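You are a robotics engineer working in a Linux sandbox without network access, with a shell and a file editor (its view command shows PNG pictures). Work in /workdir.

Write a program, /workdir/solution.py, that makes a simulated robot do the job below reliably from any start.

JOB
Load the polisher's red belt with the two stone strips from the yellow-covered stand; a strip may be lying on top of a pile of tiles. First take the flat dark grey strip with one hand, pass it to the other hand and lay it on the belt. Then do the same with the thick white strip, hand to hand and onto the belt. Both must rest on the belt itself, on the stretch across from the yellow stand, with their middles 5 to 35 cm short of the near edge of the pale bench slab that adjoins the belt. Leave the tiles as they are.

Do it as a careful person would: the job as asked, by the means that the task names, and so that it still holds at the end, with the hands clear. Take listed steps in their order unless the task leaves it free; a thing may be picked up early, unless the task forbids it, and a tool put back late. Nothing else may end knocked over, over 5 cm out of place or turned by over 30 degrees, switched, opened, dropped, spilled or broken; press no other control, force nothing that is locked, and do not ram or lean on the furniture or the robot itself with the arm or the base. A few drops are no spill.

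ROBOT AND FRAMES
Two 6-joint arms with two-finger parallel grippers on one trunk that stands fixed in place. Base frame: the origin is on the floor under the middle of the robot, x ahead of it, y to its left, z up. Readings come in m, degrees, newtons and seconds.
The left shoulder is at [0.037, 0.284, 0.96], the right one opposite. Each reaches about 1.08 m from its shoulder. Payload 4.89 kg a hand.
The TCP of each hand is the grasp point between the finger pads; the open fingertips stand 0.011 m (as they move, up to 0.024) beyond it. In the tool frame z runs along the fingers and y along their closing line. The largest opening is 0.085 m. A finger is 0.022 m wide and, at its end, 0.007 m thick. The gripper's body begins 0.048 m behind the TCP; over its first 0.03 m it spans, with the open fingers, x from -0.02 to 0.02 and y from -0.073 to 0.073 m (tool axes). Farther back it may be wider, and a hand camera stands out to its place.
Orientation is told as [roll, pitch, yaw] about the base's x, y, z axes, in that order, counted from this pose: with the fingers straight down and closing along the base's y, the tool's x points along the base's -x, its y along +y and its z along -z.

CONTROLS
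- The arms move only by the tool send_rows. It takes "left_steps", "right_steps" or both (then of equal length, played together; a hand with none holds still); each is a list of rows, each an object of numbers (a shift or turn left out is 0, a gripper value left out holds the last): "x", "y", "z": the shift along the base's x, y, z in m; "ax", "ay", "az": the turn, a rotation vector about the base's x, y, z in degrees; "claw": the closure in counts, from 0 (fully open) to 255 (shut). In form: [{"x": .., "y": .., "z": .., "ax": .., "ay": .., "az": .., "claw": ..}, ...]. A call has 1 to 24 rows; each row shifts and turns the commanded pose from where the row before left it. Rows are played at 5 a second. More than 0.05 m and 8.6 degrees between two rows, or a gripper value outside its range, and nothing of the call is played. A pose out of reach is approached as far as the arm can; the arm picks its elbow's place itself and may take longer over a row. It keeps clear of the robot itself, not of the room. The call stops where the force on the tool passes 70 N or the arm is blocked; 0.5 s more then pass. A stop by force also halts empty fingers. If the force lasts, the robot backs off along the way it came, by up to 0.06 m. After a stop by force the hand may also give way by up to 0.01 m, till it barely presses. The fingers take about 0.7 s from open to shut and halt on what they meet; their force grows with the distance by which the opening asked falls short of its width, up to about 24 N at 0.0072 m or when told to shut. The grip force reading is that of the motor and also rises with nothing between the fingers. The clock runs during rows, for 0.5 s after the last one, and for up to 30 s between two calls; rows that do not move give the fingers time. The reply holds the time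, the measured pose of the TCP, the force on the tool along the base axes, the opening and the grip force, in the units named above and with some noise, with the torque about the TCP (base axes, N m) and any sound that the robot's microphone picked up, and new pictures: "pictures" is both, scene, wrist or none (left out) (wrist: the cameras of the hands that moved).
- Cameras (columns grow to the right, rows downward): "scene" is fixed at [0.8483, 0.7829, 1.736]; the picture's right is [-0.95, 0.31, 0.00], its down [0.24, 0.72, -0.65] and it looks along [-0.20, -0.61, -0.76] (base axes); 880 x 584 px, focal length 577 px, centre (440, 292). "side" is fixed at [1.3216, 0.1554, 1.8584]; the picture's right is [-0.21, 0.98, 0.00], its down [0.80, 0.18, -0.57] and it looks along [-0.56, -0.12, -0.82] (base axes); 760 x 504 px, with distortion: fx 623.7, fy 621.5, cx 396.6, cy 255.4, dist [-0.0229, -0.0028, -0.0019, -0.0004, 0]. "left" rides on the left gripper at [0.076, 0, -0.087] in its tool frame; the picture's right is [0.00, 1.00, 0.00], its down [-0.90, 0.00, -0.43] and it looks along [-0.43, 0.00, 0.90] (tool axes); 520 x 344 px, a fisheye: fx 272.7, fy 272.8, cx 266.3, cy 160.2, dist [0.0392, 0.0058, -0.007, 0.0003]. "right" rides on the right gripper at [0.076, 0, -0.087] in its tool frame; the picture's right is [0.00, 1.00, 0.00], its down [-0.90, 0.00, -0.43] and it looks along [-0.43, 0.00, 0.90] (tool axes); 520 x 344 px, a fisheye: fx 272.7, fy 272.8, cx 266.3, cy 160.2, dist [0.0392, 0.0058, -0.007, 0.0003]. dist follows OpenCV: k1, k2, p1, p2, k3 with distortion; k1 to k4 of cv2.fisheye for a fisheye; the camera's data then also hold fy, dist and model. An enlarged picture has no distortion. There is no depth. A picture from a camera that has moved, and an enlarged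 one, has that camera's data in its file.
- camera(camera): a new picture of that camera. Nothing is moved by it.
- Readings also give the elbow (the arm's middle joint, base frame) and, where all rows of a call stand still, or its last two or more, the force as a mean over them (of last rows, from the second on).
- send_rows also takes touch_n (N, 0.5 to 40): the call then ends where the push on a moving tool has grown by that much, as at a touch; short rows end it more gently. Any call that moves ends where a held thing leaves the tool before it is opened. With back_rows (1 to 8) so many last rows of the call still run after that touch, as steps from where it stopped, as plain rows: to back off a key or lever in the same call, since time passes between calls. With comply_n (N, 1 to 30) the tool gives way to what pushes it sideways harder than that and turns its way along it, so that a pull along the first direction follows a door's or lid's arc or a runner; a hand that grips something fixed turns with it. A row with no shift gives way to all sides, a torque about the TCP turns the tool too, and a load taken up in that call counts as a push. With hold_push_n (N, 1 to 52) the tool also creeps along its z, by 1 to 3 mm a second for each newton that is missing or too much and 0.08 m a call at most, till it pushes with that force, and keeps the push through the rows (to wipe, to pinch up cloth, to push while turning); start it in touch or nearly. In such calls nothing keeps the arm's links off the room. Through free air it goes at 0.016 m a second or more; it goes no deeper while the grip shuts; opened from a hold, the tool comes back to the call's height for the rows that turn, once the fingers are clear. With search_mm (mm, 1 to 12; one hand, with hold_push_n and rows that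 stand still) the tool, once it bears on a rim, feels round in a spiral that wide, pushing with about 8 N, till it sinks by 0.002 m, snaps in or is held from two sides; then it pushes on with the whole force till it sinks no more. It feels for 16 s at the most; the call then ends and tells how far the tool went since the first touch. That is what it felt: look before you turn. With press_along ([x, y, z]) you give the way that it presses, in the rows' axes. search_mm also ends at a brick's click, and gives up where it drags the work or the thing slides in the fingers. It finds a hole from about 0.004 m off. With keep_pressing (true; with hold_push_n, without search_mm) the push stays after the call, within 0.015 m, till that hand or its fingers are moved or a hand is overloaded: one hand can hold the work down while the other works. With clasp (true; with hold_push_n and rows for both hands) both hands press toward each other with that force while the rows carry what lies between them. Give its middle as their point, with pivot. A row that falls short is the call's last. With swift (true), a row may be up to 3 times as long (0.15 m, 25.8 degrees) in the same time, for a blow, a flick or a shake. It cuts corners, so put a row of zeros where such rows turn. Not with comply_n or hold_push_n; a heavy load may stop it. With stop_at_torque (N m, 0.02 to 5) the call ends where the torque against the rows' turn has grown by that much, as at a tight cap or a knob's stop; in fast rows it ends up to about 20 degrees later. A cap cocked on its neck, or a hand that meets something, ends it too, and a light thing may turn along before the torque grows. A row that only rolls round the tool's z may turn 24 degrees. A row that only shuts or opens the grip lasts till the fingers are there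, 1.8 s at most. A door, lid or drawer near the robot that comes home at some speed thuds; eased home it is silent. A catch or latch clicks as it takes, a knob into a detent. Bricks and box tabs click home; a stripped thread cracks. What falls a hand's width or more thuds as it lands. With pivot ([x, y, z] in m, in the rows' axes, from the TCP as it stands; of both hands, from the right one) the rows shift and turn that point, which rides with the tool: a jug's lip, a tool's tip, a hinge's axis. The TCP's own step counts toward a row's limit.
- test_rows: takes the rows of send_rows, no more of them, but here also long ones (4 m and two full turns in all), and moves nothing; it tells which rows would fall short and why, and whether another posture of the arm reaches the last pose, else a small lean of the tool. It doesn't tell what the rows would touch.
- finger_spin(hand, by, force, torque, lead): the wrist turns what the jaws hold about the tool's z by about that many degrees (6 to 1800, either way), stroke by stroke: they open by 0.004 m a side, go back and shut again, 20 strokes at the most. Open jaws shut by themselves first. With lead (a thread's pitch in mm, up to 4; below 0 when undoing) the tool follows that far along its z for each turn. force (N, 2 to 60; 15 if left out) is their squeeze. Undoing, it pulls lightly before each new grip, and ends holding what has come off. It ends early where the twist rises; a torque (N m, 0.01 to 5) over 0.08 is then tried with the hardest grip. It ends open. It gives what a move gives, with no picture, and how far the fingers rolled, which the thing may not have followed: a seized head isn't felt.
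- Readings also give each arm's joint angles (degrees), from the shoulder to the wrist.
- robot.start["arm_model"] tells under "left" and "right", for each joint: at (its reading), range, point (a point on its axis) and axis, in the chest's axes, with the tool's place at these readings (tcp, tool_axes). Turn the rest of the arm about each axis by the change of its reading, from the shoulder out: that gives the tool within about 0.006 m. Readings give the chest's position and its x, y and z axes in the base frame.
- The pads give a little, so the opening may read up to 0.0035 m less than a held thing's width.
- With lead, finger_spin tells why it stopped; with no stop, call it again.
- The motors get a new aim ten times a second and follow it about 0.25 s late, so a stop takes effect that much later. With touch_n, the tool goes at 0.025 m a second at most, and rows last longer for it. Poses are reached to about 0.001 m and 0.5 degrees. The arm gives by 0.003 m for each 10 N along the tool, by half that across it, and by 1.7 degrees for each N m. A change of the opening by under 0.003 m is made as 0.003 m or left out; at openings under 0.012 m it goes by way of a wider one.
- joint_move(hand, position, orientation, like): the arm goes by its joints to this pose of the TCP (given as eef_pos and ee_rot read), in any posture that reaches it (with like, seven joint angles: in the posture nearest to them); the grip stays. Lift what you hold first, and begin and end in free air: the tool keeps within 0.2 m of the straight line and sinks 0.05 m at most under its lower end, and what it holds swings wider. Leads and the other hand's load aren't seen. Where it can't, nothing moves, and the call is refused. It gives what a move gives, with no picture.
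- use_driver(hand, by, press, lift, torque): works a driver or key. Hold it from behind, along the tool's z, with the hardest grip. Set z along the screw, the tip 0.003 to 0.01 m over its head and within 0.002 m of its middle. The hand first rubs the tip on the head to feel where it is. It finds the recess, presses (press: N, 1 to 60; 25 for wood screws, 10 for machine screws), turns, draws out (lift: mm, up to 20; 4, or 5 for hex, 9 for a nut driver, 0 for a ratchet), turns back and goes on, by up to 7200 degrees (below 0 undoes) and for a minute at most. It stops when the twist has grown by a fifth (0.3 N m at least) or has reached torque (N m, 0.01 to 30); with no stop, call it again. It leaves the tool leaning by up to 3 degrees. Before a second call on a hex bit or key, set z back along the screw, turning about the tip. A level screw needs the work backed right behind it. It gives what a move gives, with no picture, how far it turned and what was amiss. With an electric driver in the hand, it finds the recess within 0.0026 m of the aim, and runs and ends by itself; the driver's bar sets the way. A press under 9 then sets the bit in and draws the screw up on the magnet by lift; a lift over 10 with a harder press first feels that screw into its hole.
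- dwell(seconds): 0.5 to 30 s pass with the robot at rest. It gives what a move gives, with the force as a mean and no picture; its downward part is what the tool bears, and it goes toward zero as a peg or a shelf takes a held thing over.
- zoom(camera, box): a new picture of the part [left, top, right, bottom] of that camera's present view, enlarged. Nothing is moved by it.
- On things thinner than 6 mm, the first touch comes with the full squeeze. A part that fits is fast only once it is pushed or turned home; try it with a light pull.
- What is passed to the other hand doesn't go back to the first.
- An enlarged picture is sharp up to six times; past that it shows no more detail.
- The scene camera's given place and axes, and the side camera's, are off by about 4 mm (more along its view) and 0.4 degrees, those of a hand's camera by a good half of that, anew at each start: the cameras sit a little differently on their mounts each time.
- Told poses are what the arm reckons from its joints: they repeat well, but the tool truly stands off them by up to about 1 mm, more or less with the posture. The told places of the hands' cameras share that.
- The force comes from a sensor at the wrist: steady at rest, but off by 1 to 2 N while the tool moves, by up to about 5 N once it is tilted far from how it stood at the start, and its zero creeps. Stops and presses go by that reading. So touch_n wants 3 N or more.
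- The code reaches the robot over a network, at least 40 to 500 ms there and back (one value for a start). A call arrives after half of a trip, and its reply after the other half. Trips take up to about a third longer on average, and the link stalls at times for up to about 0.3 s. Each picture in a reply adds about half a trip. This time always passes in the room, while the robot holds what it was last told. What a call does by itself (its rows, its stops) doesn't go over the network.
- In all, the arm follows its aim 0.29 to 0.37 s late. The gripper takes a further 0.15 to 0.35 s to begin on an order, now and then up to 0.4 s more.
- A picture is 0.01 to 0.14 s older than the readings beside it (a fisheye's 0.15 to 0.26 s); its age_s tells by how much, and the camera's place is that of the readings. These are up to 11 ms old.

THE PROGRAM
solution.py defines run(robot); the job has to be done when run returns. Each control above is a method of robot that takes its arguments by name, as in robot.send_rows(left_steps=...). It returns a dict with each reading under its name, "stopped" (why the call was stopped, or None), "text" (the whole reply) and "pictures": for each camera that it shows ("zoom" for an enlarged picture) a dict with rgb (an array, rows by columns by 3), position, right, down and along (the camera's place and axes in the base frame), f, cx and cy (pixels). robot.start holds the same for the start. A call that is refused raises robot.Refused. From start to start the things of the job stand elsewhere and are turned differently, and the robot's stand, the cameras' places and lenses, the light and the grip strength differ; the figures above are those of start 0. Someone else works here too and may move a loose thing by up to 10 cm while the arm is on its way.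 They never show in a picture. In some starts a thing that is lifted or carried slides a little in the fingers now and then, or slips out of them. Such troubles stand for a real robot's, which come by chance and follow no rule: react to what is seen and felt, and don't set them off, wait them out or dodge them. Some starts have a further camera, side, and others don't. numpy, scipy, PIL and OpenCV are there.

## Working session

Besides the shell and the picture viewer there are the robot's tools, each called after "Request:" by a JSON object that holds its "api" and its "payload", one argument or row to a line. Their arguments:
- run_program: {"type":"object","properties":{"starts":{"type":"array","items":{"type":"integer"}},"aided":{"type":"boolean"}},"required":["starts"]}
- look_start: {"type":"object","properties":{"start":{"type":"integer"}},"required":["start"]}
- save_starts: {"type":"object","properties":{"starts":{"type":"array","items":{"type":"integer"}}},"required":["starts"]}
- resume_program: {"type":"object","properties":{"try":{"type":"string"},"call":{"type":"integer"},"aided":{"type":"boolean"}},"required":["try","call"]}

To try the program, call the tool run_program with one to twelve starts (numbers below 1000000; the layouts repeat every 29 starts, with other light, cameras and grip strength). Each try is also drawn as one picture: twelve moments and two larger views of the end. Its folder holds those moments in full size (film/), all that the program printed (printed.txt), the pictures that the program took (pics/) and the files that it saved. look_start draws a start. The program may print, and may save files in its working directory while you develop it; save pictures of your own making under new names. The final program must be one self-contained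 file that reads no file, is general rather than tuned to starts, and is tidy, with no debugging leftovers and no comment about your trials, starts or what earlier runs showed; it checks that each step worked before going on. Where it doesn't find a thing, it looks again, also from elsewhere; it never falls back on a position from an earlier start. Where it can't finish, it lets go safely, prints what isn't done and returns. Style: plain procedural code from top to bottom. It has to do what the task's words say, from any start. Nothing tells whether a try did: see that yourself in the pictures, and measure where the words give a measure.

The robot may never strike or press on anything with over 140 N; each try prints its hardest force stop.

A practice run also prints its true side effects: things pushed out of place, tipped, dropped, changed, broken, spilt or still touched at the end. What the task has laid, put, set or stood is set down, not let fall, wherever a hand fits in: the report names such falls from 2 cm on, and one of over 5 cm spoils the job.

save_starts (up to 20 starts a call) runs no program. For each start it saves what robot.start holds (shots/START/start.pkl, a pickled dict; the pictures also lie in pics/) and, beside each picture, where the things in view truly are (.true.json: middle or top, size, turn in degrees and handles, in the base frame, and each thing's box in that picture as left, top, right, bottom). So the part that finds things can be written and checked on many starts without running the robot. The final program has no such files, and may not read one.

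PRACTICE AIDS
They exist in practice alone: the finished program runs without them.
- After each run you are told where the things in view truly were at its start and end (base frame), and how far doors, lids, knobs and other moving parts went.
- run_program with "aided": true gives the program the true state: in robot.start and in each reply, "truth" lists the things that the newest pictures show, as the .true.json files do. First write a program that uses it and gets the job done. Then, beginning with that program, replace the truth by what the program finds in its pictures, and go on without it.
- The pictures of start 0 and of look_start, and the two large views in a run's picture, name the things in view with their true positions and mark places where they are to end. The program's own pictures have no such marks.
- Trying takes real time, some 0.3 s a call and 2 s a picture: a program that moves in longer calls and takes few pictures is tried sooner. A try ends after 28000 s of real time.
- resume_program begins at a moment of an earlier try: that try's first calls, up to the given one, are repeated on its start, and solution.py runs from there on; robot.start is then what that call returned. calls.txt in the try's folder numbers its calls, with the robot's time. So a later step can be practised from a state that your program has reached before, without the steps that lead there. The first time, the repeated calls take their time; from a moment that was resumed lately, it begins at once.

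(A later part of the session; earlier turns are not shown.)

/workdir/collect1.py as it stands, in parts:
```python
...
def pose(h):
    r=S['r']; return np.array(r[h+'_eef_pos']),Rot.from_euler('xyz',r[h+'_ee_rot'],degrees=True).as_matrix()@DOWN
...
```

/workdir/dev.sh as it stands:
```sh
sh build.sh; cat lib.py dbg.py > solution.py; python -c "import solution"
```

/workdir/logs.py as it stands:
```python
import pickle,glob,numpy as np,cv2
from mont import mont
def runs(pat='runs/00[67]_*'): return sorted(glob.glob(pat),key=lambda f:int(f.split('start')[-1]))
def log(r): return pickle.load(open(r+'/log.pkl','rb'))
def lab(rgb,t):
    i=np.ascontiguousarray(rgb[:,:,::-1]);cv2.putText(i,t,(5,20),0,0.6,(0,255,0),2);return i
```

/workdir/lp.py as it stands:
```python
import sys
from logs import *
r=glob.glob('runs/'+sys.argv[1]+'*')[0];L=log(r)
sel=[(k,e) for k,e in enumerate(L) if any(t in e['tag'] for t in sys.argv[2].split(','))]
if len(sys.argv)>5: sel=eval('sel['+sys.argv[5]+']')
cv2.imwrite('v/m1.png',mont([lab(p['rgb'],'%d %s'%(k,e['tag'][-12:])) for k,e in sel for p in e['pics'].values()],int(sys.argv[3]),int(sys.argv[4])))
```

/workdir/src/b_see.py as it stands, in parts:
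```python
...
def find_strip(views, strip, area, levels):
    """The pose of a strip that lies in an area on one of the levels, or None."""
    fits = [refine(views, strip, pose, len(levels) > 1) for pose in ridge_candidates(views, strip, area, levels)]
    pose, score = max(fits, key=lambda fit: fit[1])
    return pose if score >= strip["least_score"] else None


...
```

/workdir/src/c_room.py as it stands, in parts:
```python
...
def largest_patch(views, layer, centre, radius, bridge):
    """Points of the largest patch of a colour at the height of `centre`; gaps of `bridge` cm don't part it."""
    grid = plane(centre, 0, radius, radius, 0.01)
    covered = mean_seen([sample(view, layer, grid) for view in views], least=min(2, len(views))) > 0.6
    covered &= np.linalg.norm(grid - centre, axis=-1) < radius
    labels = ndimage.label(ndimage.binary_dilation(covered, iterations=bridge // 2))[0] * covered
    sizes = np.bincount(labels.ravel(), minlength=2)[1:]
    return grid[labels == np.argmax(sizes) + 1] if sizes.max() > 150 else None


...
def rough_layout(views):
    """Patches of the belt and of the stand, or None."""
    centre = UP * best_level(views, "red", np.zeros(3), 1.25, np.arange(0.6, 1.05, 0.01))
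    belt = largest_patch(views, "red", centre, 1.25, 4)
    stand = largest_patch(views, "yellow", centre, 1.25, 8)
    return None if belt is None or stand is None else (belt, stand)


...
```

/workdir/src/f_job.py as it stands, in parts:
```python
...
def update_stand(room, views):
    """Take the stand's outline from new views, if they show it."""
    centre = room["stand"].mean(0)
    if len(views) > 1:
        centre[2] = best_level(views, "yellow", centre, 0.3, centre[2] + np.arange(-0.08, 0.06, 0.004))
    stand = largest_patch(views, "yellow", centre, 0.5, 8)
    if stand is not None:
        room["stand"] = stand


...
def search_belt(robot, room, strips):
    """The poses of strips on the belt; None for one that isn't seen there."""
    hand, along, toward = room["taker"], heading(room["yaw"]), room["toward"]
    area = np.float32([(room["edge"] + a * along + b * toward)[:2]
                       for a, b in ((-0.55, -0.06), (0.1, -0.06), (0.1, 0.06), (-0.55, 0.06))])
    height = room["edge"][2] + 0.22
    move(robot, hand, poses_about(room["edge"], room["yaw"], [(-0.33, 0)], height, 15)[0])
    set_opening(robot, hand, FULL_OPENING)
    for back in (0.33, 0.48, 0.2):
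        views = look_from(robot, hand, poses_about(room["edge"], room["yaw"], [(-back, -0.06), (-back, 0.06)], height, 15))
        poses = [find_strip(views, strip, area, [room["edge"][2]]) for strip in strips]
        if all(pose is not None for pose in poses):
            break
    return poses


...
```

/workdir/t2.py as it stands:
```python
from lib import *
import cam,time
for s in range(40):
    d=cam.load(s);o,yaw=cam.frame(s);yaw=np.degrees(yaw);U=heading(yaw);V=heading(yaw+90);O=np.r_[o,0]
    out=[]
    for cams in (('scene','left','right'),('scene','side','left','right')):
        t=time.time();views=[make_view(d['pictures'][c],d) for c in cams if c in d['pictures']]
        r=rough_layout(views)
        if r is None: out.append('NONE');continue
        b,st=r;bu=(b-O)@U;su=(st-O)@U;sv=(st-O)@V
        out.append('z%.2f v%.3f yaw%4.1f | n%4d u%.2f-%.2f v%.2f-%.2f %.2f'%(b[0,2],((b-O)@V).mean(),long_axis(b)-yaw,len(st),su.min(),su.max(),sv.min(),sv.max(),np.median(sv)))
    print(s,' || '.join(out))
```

View /workdir/v/m1.png

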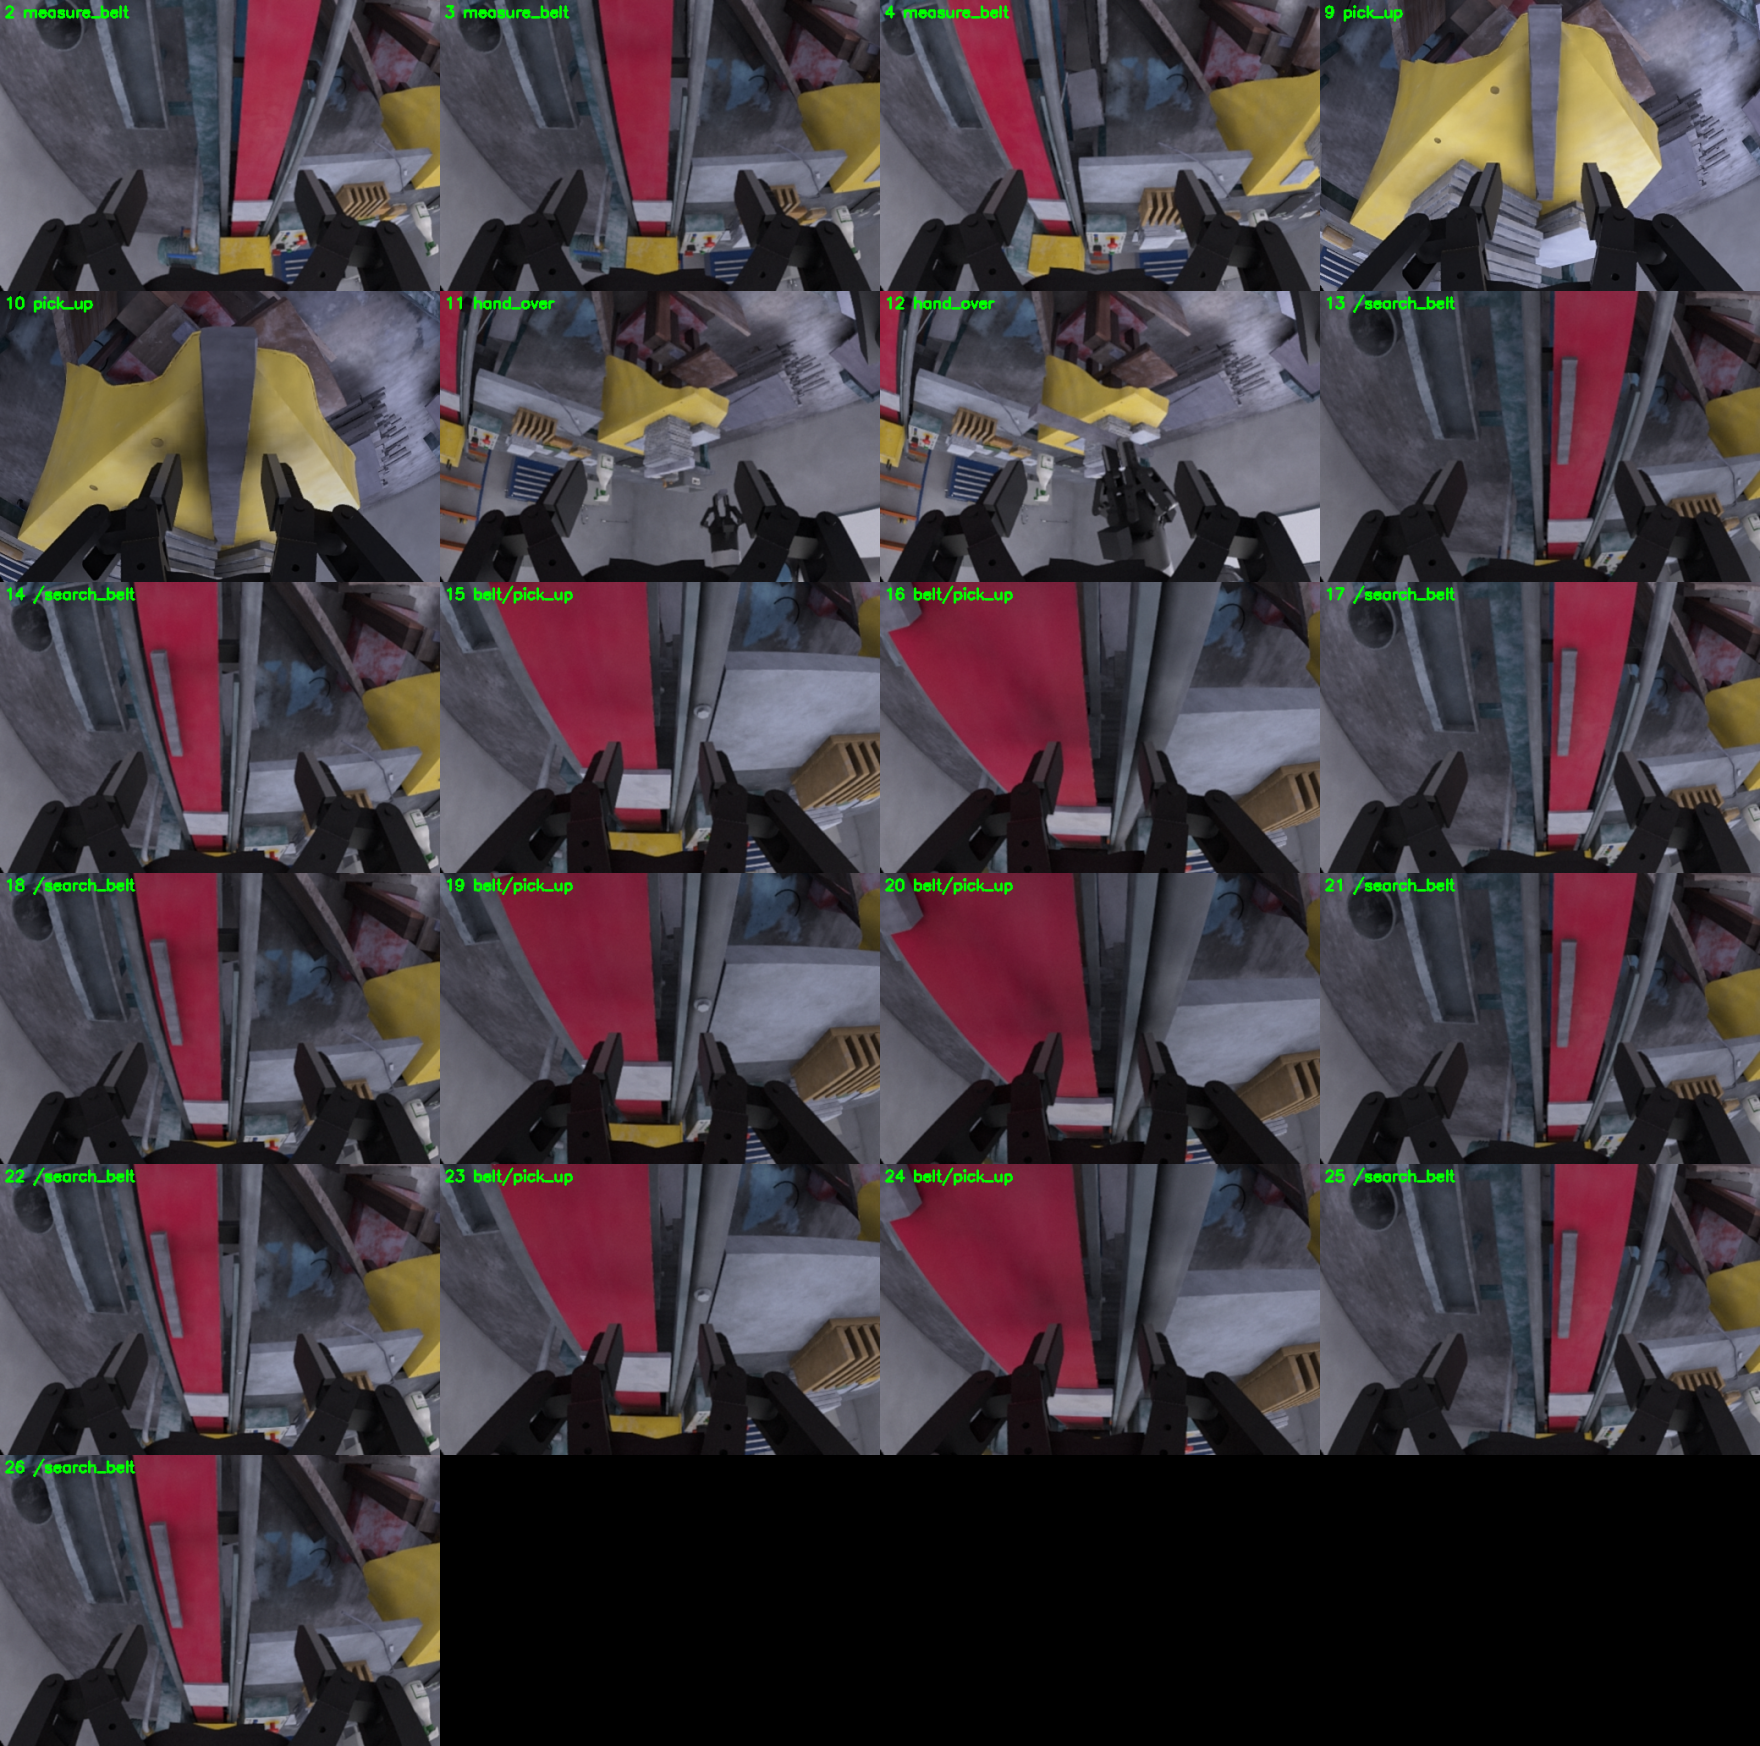

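```bash
cd /workdir; python - <<'E'
s=open('src/b_see.py').read()
s=s.replace('''    pose, score = max(fits, key=lambda fit: fit[1])
    return pose if score >= strip["least_score"] else None
''','''    fits = [(pose, score) for pose, score in fits
            if score >= strip["least_score"] and cv2.pointPolygonTest(area, tuple(pose[:2]), False) >= 0]
    return max(fits, key=lambda fit: fit[1])[0] if fits else None
''')
open('src/b_see.py','w').write(s)
s=open('src/f_job.py').read()
s=s.replace("((-0.55, -0.06), (0.1, -0.06), (0.1, 0.06), (-0.55, 0.06))","((-0.55, -0.043), (0.05, -0.043), (0.05, 0.043), (-0.55, 0.043))")
s=s.replace('largest_patch(views, "yellow", centre, 0.5, 8)','largest_patch(views, "yellow", centre, 0.5, 20)')
open('src/f_job.py','w').write(s)
s=open('src/c_room.py').read()
s=s.replace('largest_patch(views, "yellow", centre, 1.25, 8)','largest_patch(views, "yellow", centre, 1.25, 20)').replace("sizes.max() > 150","sizes.max() > 100")
open('src/c_room.py','w').write(s)
E
sh dev.sh; python t2.py | cut -c1-150 | sed -n '1,3p;17p'
```

```text
0 z0.83 v-0.415 yaw 0.2 | n 295 u0.61-0.83 v0.21-0.56 0.33 || z0.84 v-0.405 yaw-0.1 | n 374 u0.65-1.04 v0.27-0.55 0.37
1 z0.82 v-0.419 yaw-0.0 | n 364 u0.61-1.00 v0.23-0.56 0.34 || z0.82 v-0.421 yaw-0.7 | n 299 u0.63-1.04 v0.32-0.57 0.40
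2 z0.82 v-0.416 yaw 0.6 | n 306 u0.61-0.92 v0.23-0.43 0.31 || z0.82 v-0.419 yaw-0.1 | n 619 u0.65-1.14 v0.24-0.56 0.33
16 z0.83 v-0.413 yaw 0.5 | n 187 u0.66-1.21 v0.31-0.59 0.37 || z0.83 v-0.412 yaw 0.4 | n1305 u0.64-1.22 v0.05-0.61 0.30
```

Request:
{"api": "run_program", "payload": {
  "starts": [3,4,13,16,19,12],
  "aided": true
}}

```text
start 3: the program ran to its end; ended at 382 s after 373 calls; force stops 0; side effects: none; picture: runs/009_start3/film.png
truly, at the start (base frame, m): broken stone strip middle [0.755, 0.375, 0.806], turned 50.0 degrees; start of the belt top [0.85, -0.406, 0.83], turned -90.0 degrees; stone strip middle [0.919, 0.415, 0.984], turned 0.0 degrees
truly, at the end (base frame, m): broken stone strip middle [0.882, -0.443, 0.836], turned 180.0 degrees; start of the belt top [0.85, -0.406, 0.83], turned -90.0 degrees; stone strip middle [0.883, -0.393, 0.845], turned 180.0 degrees
truly, parts that move: far guide roller turns from 0 (shut) to 360 (open) degrees: 0 at the start, 0 to 0 on the way, 0 at the end; near guide roller turns from 0 (shut) to 360 (open) degrees: 0 at the start, 0 to 0 on the way, 0 at the end; tail drum turns from 0 (shut) to 360 (open) degrees: 0 at the start, 0 to 0 on the way, 0 at the end
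Stopped: the dark grey strip is not seen in its place on the belt. Not done: laying the white strip on the belt.

start 4: the program ran to its end; ended at 366 s after 214 calls; force stops 0; side effects: none; picture: runs/009_start4/film.png
truly, at the start (base frame, m): broken stone strip middle [0.699, 0.38, 0.806], turned 58.0 degrees; start of the belt top [0.8, -0.406, 0.83], turned -90.0 degrees; stone strip middle [0.869, 0.415, 0.984], turned 0.0 degrees; raw tile middle [0.868, 0.421, 0.964], turned -85.0 degrees; raw tile middle [0.877, 0.42, 0.954], turned -87.0 degrees; raw tile middle [0.873, 0.422, 0.944], turned -88.0 degrees; raw tile middle [0.871, 0.423, 0.934], turned -87.0 degrees; raw tile middle [0.868, 0.423, 0.924], turned -88.0 degrees; raw tile middle [0.877, 0.421, 0.914], turned -88.0 degrees; raw tile middle [0.874, 0.419, 0.904], turned -88.0 degrees; raw tile middle [0.869, 0.419, 0.894], turned -89.0 degrees; raw tile middle [0.868, 0.418, 0.884], turned -87.0 degrees
truly, at the end (base frame, m): broken stone strip middle [0.828, -0.439, 0.836], turned -180.0 degrees; start of the belt top [0.8, -0.406, 0.83], turned -90.0 degrees; stone strip middle [0.823, -0.39, 0.845], turned -180.0 degrees
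truly, parts that move: far guide roller turns from 0 (shut) to 360 (open) degrees: 0 at the start, 0 to 0 on the way, 0 at the end; near guide roller turns from 0 (shut) to 360 (open) degrees: 0 at the start, 0 to 0 on the way, 0 at the end; tail drum turns from 0 (shut) to 360 (open) degrees: 0 at the start, 0 to 0 on the way, 0 at the end
Stopped: the dark grey strip is not seen in its place on the belt. Not done: laying the white strip on the belt.

start 13: the program ran to its end; ended at 374 s after 206 calls; force stops 0; side effects: none; picture: runs/009_start13/film.png
truly, at the start (base frame, m): broken stone strip middle [0.711, 0.472, 0.806], turned -93.0 degrees; start of the belt top [0.8, -0.406, 0.83], turned -90.0 degrees; stone strip middle [0.869, 0.415, 0.984], turned 0.0 degrees; raw tile middle [0.868, 0.422, 0.964], turned -85.0 degrees; raw tile middle [0.877, 0.42, 0.954], turned -87.0 degrees; raw tile middle [0.873, 0.422, 0.944], turned -88.0 degrees; raw tile middle [0.871, 0.424, 0.934], turned -87.0 degrees
truly, at the end (base frame, m): broken stone strip middle [0.828, -0.435, 0.836], turned 0.0 degrees; start of the belt top [0.8, -0.406, 0.83], turned -90.0 degrees; stone strip middle [0.813, -0.388, 0.845], turned -180.0 degrees
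truly, parts that move: far guide roller turns from 0 (shut) to 360 (open) degrees: 0 at the start, 0 to 0 on the way, 0 at the end; near guide roller turns from 0 (shut) to 360 (open) degrees: 0 at the start, 0 to 0 on the way, 0 at the end
Stopped: the dark grey strip is not seen in its place on the belt. Not done: laying the white strip on the belt.

start 16: the program ran to its end; ended at 168 s after 91 calls; force stops 0; side effects: none; picture: runs/009_start16/film.png
truly, at the start (base frame, m): broken stone strip middle [0.192, 0.713, 0.806], turned -37.0 degrees; start of the belt top [0.853, 0.208, 0.83], turned -45.0 degrees; stone strip middle [0.32, 0.837, 0.984], turned 45.0 degrees; raw tile middle [0.315, 0.841, 0.964], turned -40.0 degrees; raw tile middle [0.323, 0.847, 0.954], turned -42.0 degrees; raw tile middle [0.318, 0.845, 0.944], turned -43.0 degrees; raw tile middle [0.316, 0.845, 0.934], turned -42.0 degrees; raw tile middle [0.314, 0.843, 0.924], turned -43.0 degrees; raw tile middle [0.322, 0.848, 0.914], turned -43.0 degrees; raw tile middle [0.321, 0.844, 0.904], turned -42.0 degrees; raw tile middle [0.318, 0.84, 0.894], turned -44.0 degrees; raw tile middle [0.317, 0.839, 0.884], turned -42.0 degrees; raw tile middle [0.324, 0.846, 0.874], turned -41.0 degrees; raw tile middle [0.32, 0.844, 0.864], turned -40.0 degrees; raw tile middle [0.318, 0.843, 0.854], turned -41.0 degrees; raw tile middle [0.316, 0.839, 0.845], turned -41.0 degrees
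truly, at the end (base frame, m): broken stone strip middle [0.854, 0.156, 0.836], turned 45.0 degrees; start of the belt top [0.853, 0.208, 0.83], turned -45.0 degrees; stone strip middle [0.32, 0.837, 0.984], turned 45.0 degrees
truly, parts that move: far guide roller turns from 0 (shut) to 360 (open) degrees: 0 at the start, 0 to 0 on the way, 0 at the end; tail drum turns from 0 (shut) to 360 (open) degrees: 0 at the start, 0 to 0 on the way, 0 at the end
Stopped: the dark grey strip is not seen in its place on the belt. Not done: laying the dark grey strip and the white strip on the belt.

start 19: the program ran to its end; ended at 383 s after 235 calls; force stops 0; side effects: none; picture: runs/009_start19/film.png
truly, at the start (base frame, m): broken stone strip middle [0.698, 0.402, 0.806], turned -89.0 degrees; start of the belt top [0.8, -0.406, 0.83], turned -90.0 degrees; stone strip middle [0.869, 0.415, 0.984], turned 0.0 degrees; raw tile middle [0.868, 0.421, 0.964], turned -85.0 degrees; raw tile middle [0.877, 0.42, 0.954], turned -87.0 degrees; raw tile middle [0.873, 0.422, 0.944], turned -88.0 degrees; raw tile middle [0.871, 0.423, 0.934], turned -87.0 degrees; raw tile middle [0.868, 0.423, 0.924], turned -88.0 degrees; raw tile middle [0.877, 0.421, 0.914], turned -88.0 degrees; raw tile middle [0.874, 0.419, 0.904], turned -88.0 degrees; raw tile middle [0.869, 0.419, 0.894], turned -89.0 degrees; raw tile middle [0.868, 0.418, 0.884], turned -87.0 degrees; raw tile middle [0.877, 0.419, 0.874], turned -86.0 degrees; raw tile middle [0.873, 0.42, 0.864], turned -85.0 degrees; raw tile middle [0.871, 0.42, 0.854], turned -86.0 degrees; raw tile middle [0.867, 0.419, 0.845], turned -86.0 degrees
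truly, at the end (base frame, m): broken stone strip middle [0.826, -0.439, 0.836], turned 0.0 degrees; start of the belt top [0.8, -0.406, 0.83], turned -90.0 degrees; stone strip middle [0.825, -0.39, 0.845], turned 180.0 degrees
truly, parts that move: far guide roller turns from 0 (shut) to 360 (open) degrees: 0 at the start, 0 to 0 on the way, 0 at the end; near guide roller turns from 0 (shut) to 360 (open) degrees: 0 at the start, 0 to 0 on the way, 0 at the end; tail drum turns from 0 (shut) to 360 (open) degrees: 0 at the start, 0 to 0 on the way, 0 at the end
Stopped: the dark grey strip is not seen in its place on the belt. Not done: laying the white strip on the belt.

start 12: the program ran to its end; ended at 406 s after 215 calls; force stops 0; side effects: none; picture: runs/009_start12/film.png
truly, at the start (base frame, m): broken stone strip middle [0.675, 0.392, 0.806], turned -98.0 degrees; start of the belt top [0.8, -0.406, 0.83], turned -90.0 degrees; stone strip middle [0.869, 0.415, 0.984], turned 0.0 degrees; raw tile middle [0.868, 0.422, 0.964], turned -85.0 degrees; raw tile middle [0.877, 0.42, 0.954], turned -87.0 degrees; raw tile middle [0.873, 0.422, 0.944], turned -88.0 degrees; raw tile middle [0.871, 0.424, 0.934], turned -87.0 degrees; raw tile middle [0.868, 0.424, 0.924], turned -88.0 degrees; raw tile middle [0.877, 0.422, 0.914], turned -88.0 degrees; raw tile middle [0.874, 0.419, 0.904], turned -87.0 degrees; raw tile middle [0.869, 0.419, 0.894], turned -89.0 degrees; raw tile middle [0.868, 0.418, 0.884], turned -87.0 degrees; raw tile middle [0.877, 0.419, 0.874], turned -86.0 degrees; raw tile middle [0.873, 0.421, 0.864], turned -85.0 degrees; raw tile middle [0.871, 0.421, 0.854], turned -86.0 degrees; raw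 tile middle [0.867, 0.419, 0.845], turned -86.0 degrees
truly, at the end (base frame, m): broken stone strip middle [0.826, -0.441, 0.836], turned 0.0 degrees; start of the belt top [0.8, -0.406, 0.83], turned -90.0 degrees; stone strip middle [0.822, -0.391, 0.845], turned 180.0 degrees
truly, parts that move: far guide roller turns from 0 (shut) to 360 (open) degrees: 0 at the start, 0 to 0 on the way, 0 at the end; near guide roller turns from 0 (shut) to 360 (open) degrees: 0 at the start, 0 to 0 on the way, 0 at the end; tail drum turns from 0 (shut) to 360 (open) degrees: 0 at the start, 0 to 0 on the way, 0 at the end
Stopped: the dark grey strip is not seen in its place on the belt. Not done: laying the white strip on the belt.
```

```bash
cd /workdir; for s in 3 16; do echo == $s; grep -v -e set_opening -e plan_lay runs/009_start$s/log.txt | sed 's/the force on the tool changed by as much as was asked.*as far along as[^[]*//' | cut -c1-170; done;  python lp.py 009_start3 search_belt 4 440 0:8
```

```text
== 3
   4.6 update_stand near [0.693 0.469 0.82 ] n 584 (0.0s)
  13.8 measure_belt edge [ 1.09  -0.418  0.826] yaw -0.1 (0.2s)
  29.9 update_stand near [0.694 0.475 0.808] n 700 (0.1s)
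  29.9 find_strip dark  [ 0.755  0.371  0.809 50.5    0.   ] err -2.7 -2.7 3.0 yaw 0.5 tilt 0 score 0.68 (2.6s)
  29.9 find_strip white [  0.919   0.412   0.986 180.      0.   ] err -0.4 2.8 2.0 yaw 0.0 tilt 0 score 0.53 (2.7s)
  29.9 plan_pick off 0.030 lean 18 grip [ 0.736  0.348  0.829 50.5   18.   ] shift [-0.07  0.  ] clear 0.025 (1.5s)
  56.7 still_there dark  [ 0.756  0.372  0.809 50.5    0.   ] err -1.7 -2.6 3.0 yaw 0.5 tilt 0 score 0.76 (0.0s)
  57.8   STOP send_rows stopped in row 24 (left hand): [('left', [0.7369, 0.3494, 0.8241], [-0.4, -0.1, 2.1])]
  65.5 still_there dark  [ 0.756  0.373  0.809 50.     0.   ] err -0.7 -2.4 3.0 yaw 0.0 tilt 0 score 0.69 (0.0s)
  73.7 pick_up True (0.1s)
  85.3 held_pose dark  [  0.52   -0.002   1.088 -90.      2.   ] err 2.0 -0.0 -0.4 yaw 0.0 tilt 0 score 0.62 (0.1s)
 103.2 hand_over True (0.2s)
 109.0   STOP send_rows stopped in row 17 (right hand): [('right', [0.8506, -0.4427, 0.8574], [0.3, -1.0, 0.3])]
 127.8 find_strip dark  None  (0.2s)
 133.6 find_strip dark  [  0.827  -0.447   0.832 182.      0.   ] err 55.0 2.4 -4.0 yaw 2.0 tilt 0 score 0.50 (0.2s)
 133.6 lies_right True (0.0s)
 151.9 update_stand near [0.69  0.481 0.808] n 750 (0.2s)
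 151.9 find_strip white [0.92  0.412 0.985 0.    0.   ] err 0.9 -3.1 1.0 yaw 0.0 tilt 0 score 0.52 (2.9s)
 151.9 plan_pick off 0.030 lean 18 grip [ 0.89   0.412  0.996  0.    18.   ] shift [0. 0.] clear 0.025 (0.4s)
 165.4 still_there white [0.922 0.413 0.985 0.    0.   ] err 2.8 -2.0 1.0 yaw 0.0 tilt 0 score 0.69 (0.0s)
 172.0   STOP send_rows stopped in row 6 (left hand): [('left', [0.8921, 0.4131, 0.9918], [0.0, 1.7, 2.0])]
 175.9 still_there white None score 0.46 (0.0s)
 180.9 pick_up False (0.1s)
 197.4 update_stand near [0.69  0.477 0.804] n 769 (0.1s)
 197.4 find_strip white [0.919 0.412 0.986 0.    0.   ] err -0.0 -2.7 2.0 yaw 0.0 tilt 0 score 0.52 (2.8s)
 197.4 plan_pick off 0.030 lean 18 grip [ 0.889  0.412  0.997  0.    18.   ] shift [0. 0.] clear 0.025 (0.4s)
 211.6 still_there white [0.92  0.412 0.986 0.    0.   ] err 0.9 -2.5 2.0 yaw 0.0 tilt 0 score 0.70 (0.0s)
 218.2   STOP send_rows stopped in row 6 (left hand): [('left', [0.8894, 0.4133, 0.9917], [0.5, 1.9, 1.8])]
 222.2 still_there white [0.9   0.414 0.986 0.5   0.   ] err -19.1 -1.3 2.0 yaw 0.5 tilt 0 score 0.44 (0.0s)
 228.4 pick_up True (0.1s)
 239.5 held_pose white [  0.52   -0.02    1.092 -90.      0.   ] err 1.9 -0.0 1.1 yaw 0.0 tilt 1 score 0.66 (0.1s)
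 257.8 hand_over True (0.2s)
 264.1   STOP send_rows stopped in row 17 (right hand): [('right', [0.8514, -0.3929, 0.857], [0.1, -0.1, 0.5])]
 283.7 find_strip dark  [ 0.887 -0.424  0.832 -0.5    0.   ] err 4.7 19.5 -4.0 yaw -0.5 tilt 0 score 0.66 (0.2s)
 283.7 find_strip white [ 0.887 -0.396  0.841  0.     0.   ] err 4.4 -3.1 -4.0 yaw 0.0 tilt 0 score 0.84 (0.2s)
 283.7 lies_right False (0.0s)
 283.7 lies_right True (0.0s)
 283.7 plan_pick off 0.030 lean 18 grip [ 0.857 -0.423  0.852 -0.5   18.   ] shift [0. 0.] clear 0.001 (0.7s)
 293.1 still_there dark  [ 0.879 -0.425  0.832 -1.     0.   ] err -3.4 17.5 -4.0 yaw -1.0 tilt 0 score 0.61 (0.0s)
 294.2   STOP send_rows stopped in row 12 (right hand): [('right', [0.849, -0.4244, 0.8849], [-0.1, -0.4, 0.6])]
 299.3 still_there dark  [ 0.868 -0.425  0.832 -1.5    0.   ] err -14.6 17.4 -4.0 yaw -1.5 tilt 0 score 0.60 (0.0s)
 302.6 pick_up False (0.1s)
 311.4 find_strip dark  [ 0.887 -0.424  0.832 -0.5    0.   ] err 5.2 19.3 -4.0 yaw -0.5 tilt 0 score 0.67 (0.2s)
 311.4 find_strip white [ 0.887 -0.396  0.841  0.     0.   ] err 4.4 -3.1 -4.0 yaw 0.0 tilt 0 score 0.84 (0.2s)
 311.4 lies_right False (0.0s)
 311.4 lies_right True (0.0s)
 311.4 plan_pick off 0.075 lean 18 grip [ 0.812 -0.423  0.852 -0.5   18.   ] shift [0. 0.] clear 0.002 (0.8s)
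 323.8 still_there dark  [ 0.875 -0.426  0.832 -0.5    0.   ] err -6.8 17.3 -4.0 yaw -0.5 tilt 0 score 0.57 (0.0s)
 324.9   STOP send_rows stopped in row 12 (right hand): [('right', [0.7999, -0.4255, 0.8847], [0.1, -0.2, -0.4])]
 330.0 still_there dark  [ 0.87  -0.426  0.832 -1.     0.   ] err -12.0 17.2 -4.0 yaw -1.0 tilt 0 score 0.55 (0.0s)
 333.3 pick_up False (0.1s)
 342.1 find_strip dark  [ 0.89  -0.424  0.832 -0.5    0.   ] err 8.2 18.9 -4.0 yaw -0.5 tilt 0 score 0.66 (0.2s)
 342.1 find_strip white [ 0.887 -0.396  0.841  0.     0.   ] err 4.4 -3.1 -4.0 yaw 0.0 tilt 0 score 0.84 (0.2s)
 342.1 lies_right False (0.0s)
 342.1 lies_right True (0.0s)
 342.1 plan_pick off 0.030 lean 18 grip [ 0.86  -0.424  0.852 -0.5   18.   ] shift [0. 0.] clear 0.001 (1.0s)
 363.2 still_there dark  [ 0.873 -0.421  0.832 -1.     0.   ] err -9.0 21.9 -4.0 yaw -1.0 tilt 0 score 0.56 (0.0s)
 364.3   STOP send_rows stopped in row 12 (right hand): [('right', [0.8439, -0.4207, 0.8852], [-0.3, -0.4, 0.5])]
 369.3 still_there dark  [ 0.871 -0.425  0.832 -1.     0.   ] err -11.0 17.9 -4.0 yaw -1.0 tilt 0 score 0.59 (0.0s)
 372.6 pick_up False (0.1s)
 381.4 find_strip dark  [ 0.886 -0.424  0.832 -0.5    0.   ] err 3.7 19.5 -4.0 yaw -0.5 tilt 0 score 0.66 (0.2s)
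 381.4 find_strip white [ 0.887 -0.396  0.841  0.     0.   ] err 4.4 -3.1 -4.0 yaw 0.0 tilt 0 score 0.84 (0.2s)
 381.4 lies_right False (0.0s)
 381.4 lies_right True (0.0s)
== 16
   3.9 update_stand near [0.143 0.71  0.83 ] n 666 (0.0s)
  15.8 measure_belt edge [1.024 0.362 0.826] yaw 45.0 (0.2s)
  39.6 update_stand near [0.119 0.72  0.802] n 829 (0.1s)
  39.6 find_strip dark  [  0.195   0.71    0.804 143.5     0.   ] err -4.0 0.6 -2.0 yaw 0.5 tilt 0 score 0.64 (2.6s)
  39.6 find_strip white [ 0.322  0.835  0.982 45.     0.   ] err -0.3 -2.8 -2.0 yaw 0.0 tilt 0 score 0.52 (2.9s)
  39.6 plan_pick off 0.060 lean 18 grip [  0.243   0.674   0.824 143.5    18.   ] shift [0. 0.] clear 0.025 (1.4s)
  68.6 still_there dark  [  0.193   0.715   0.804 143.5     0.   ] err -0.0 -2.3 -2.0 yaw 0.5 tilt 0 score 0.72 (0.0s)
  70.3   STOP send_rows stopped in row 23 (left hand): [('left', [0.2424, 0.6798, 0.8242], [-0.2, 0.1, -0.1])]
  78.4 still_there dark  [  0.214   0.699   0.804 142.      0.   ] err -26.0 -3.0 -2.0 yaw -1.0 tilt 0 score 0.68 (0.0s)
  87.8 pick_up True (0.1s)
 104.7 held_pose dark  [  0.52   -0.03    1.098 -90.     -1.   ] err 4.0 -1.0 -0.9 yaw 0.0 tilt 0 score 0.70 (0.1s)
 125.1 hand_over True (0.2s)
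 130.5   STOP send_rows stopped in row 17 (right hand): [('right', [0.83, 0.1313, 0.8557], [1.1, 0.0, -0.2])]
 152.2 find_strip dark  None  (0.2s)
 160.0 find_strip dark  None  (0.2s)
 167.4 find_strip dark  None  (0.2s)
 167.4 lies_right False (0.0s)
```

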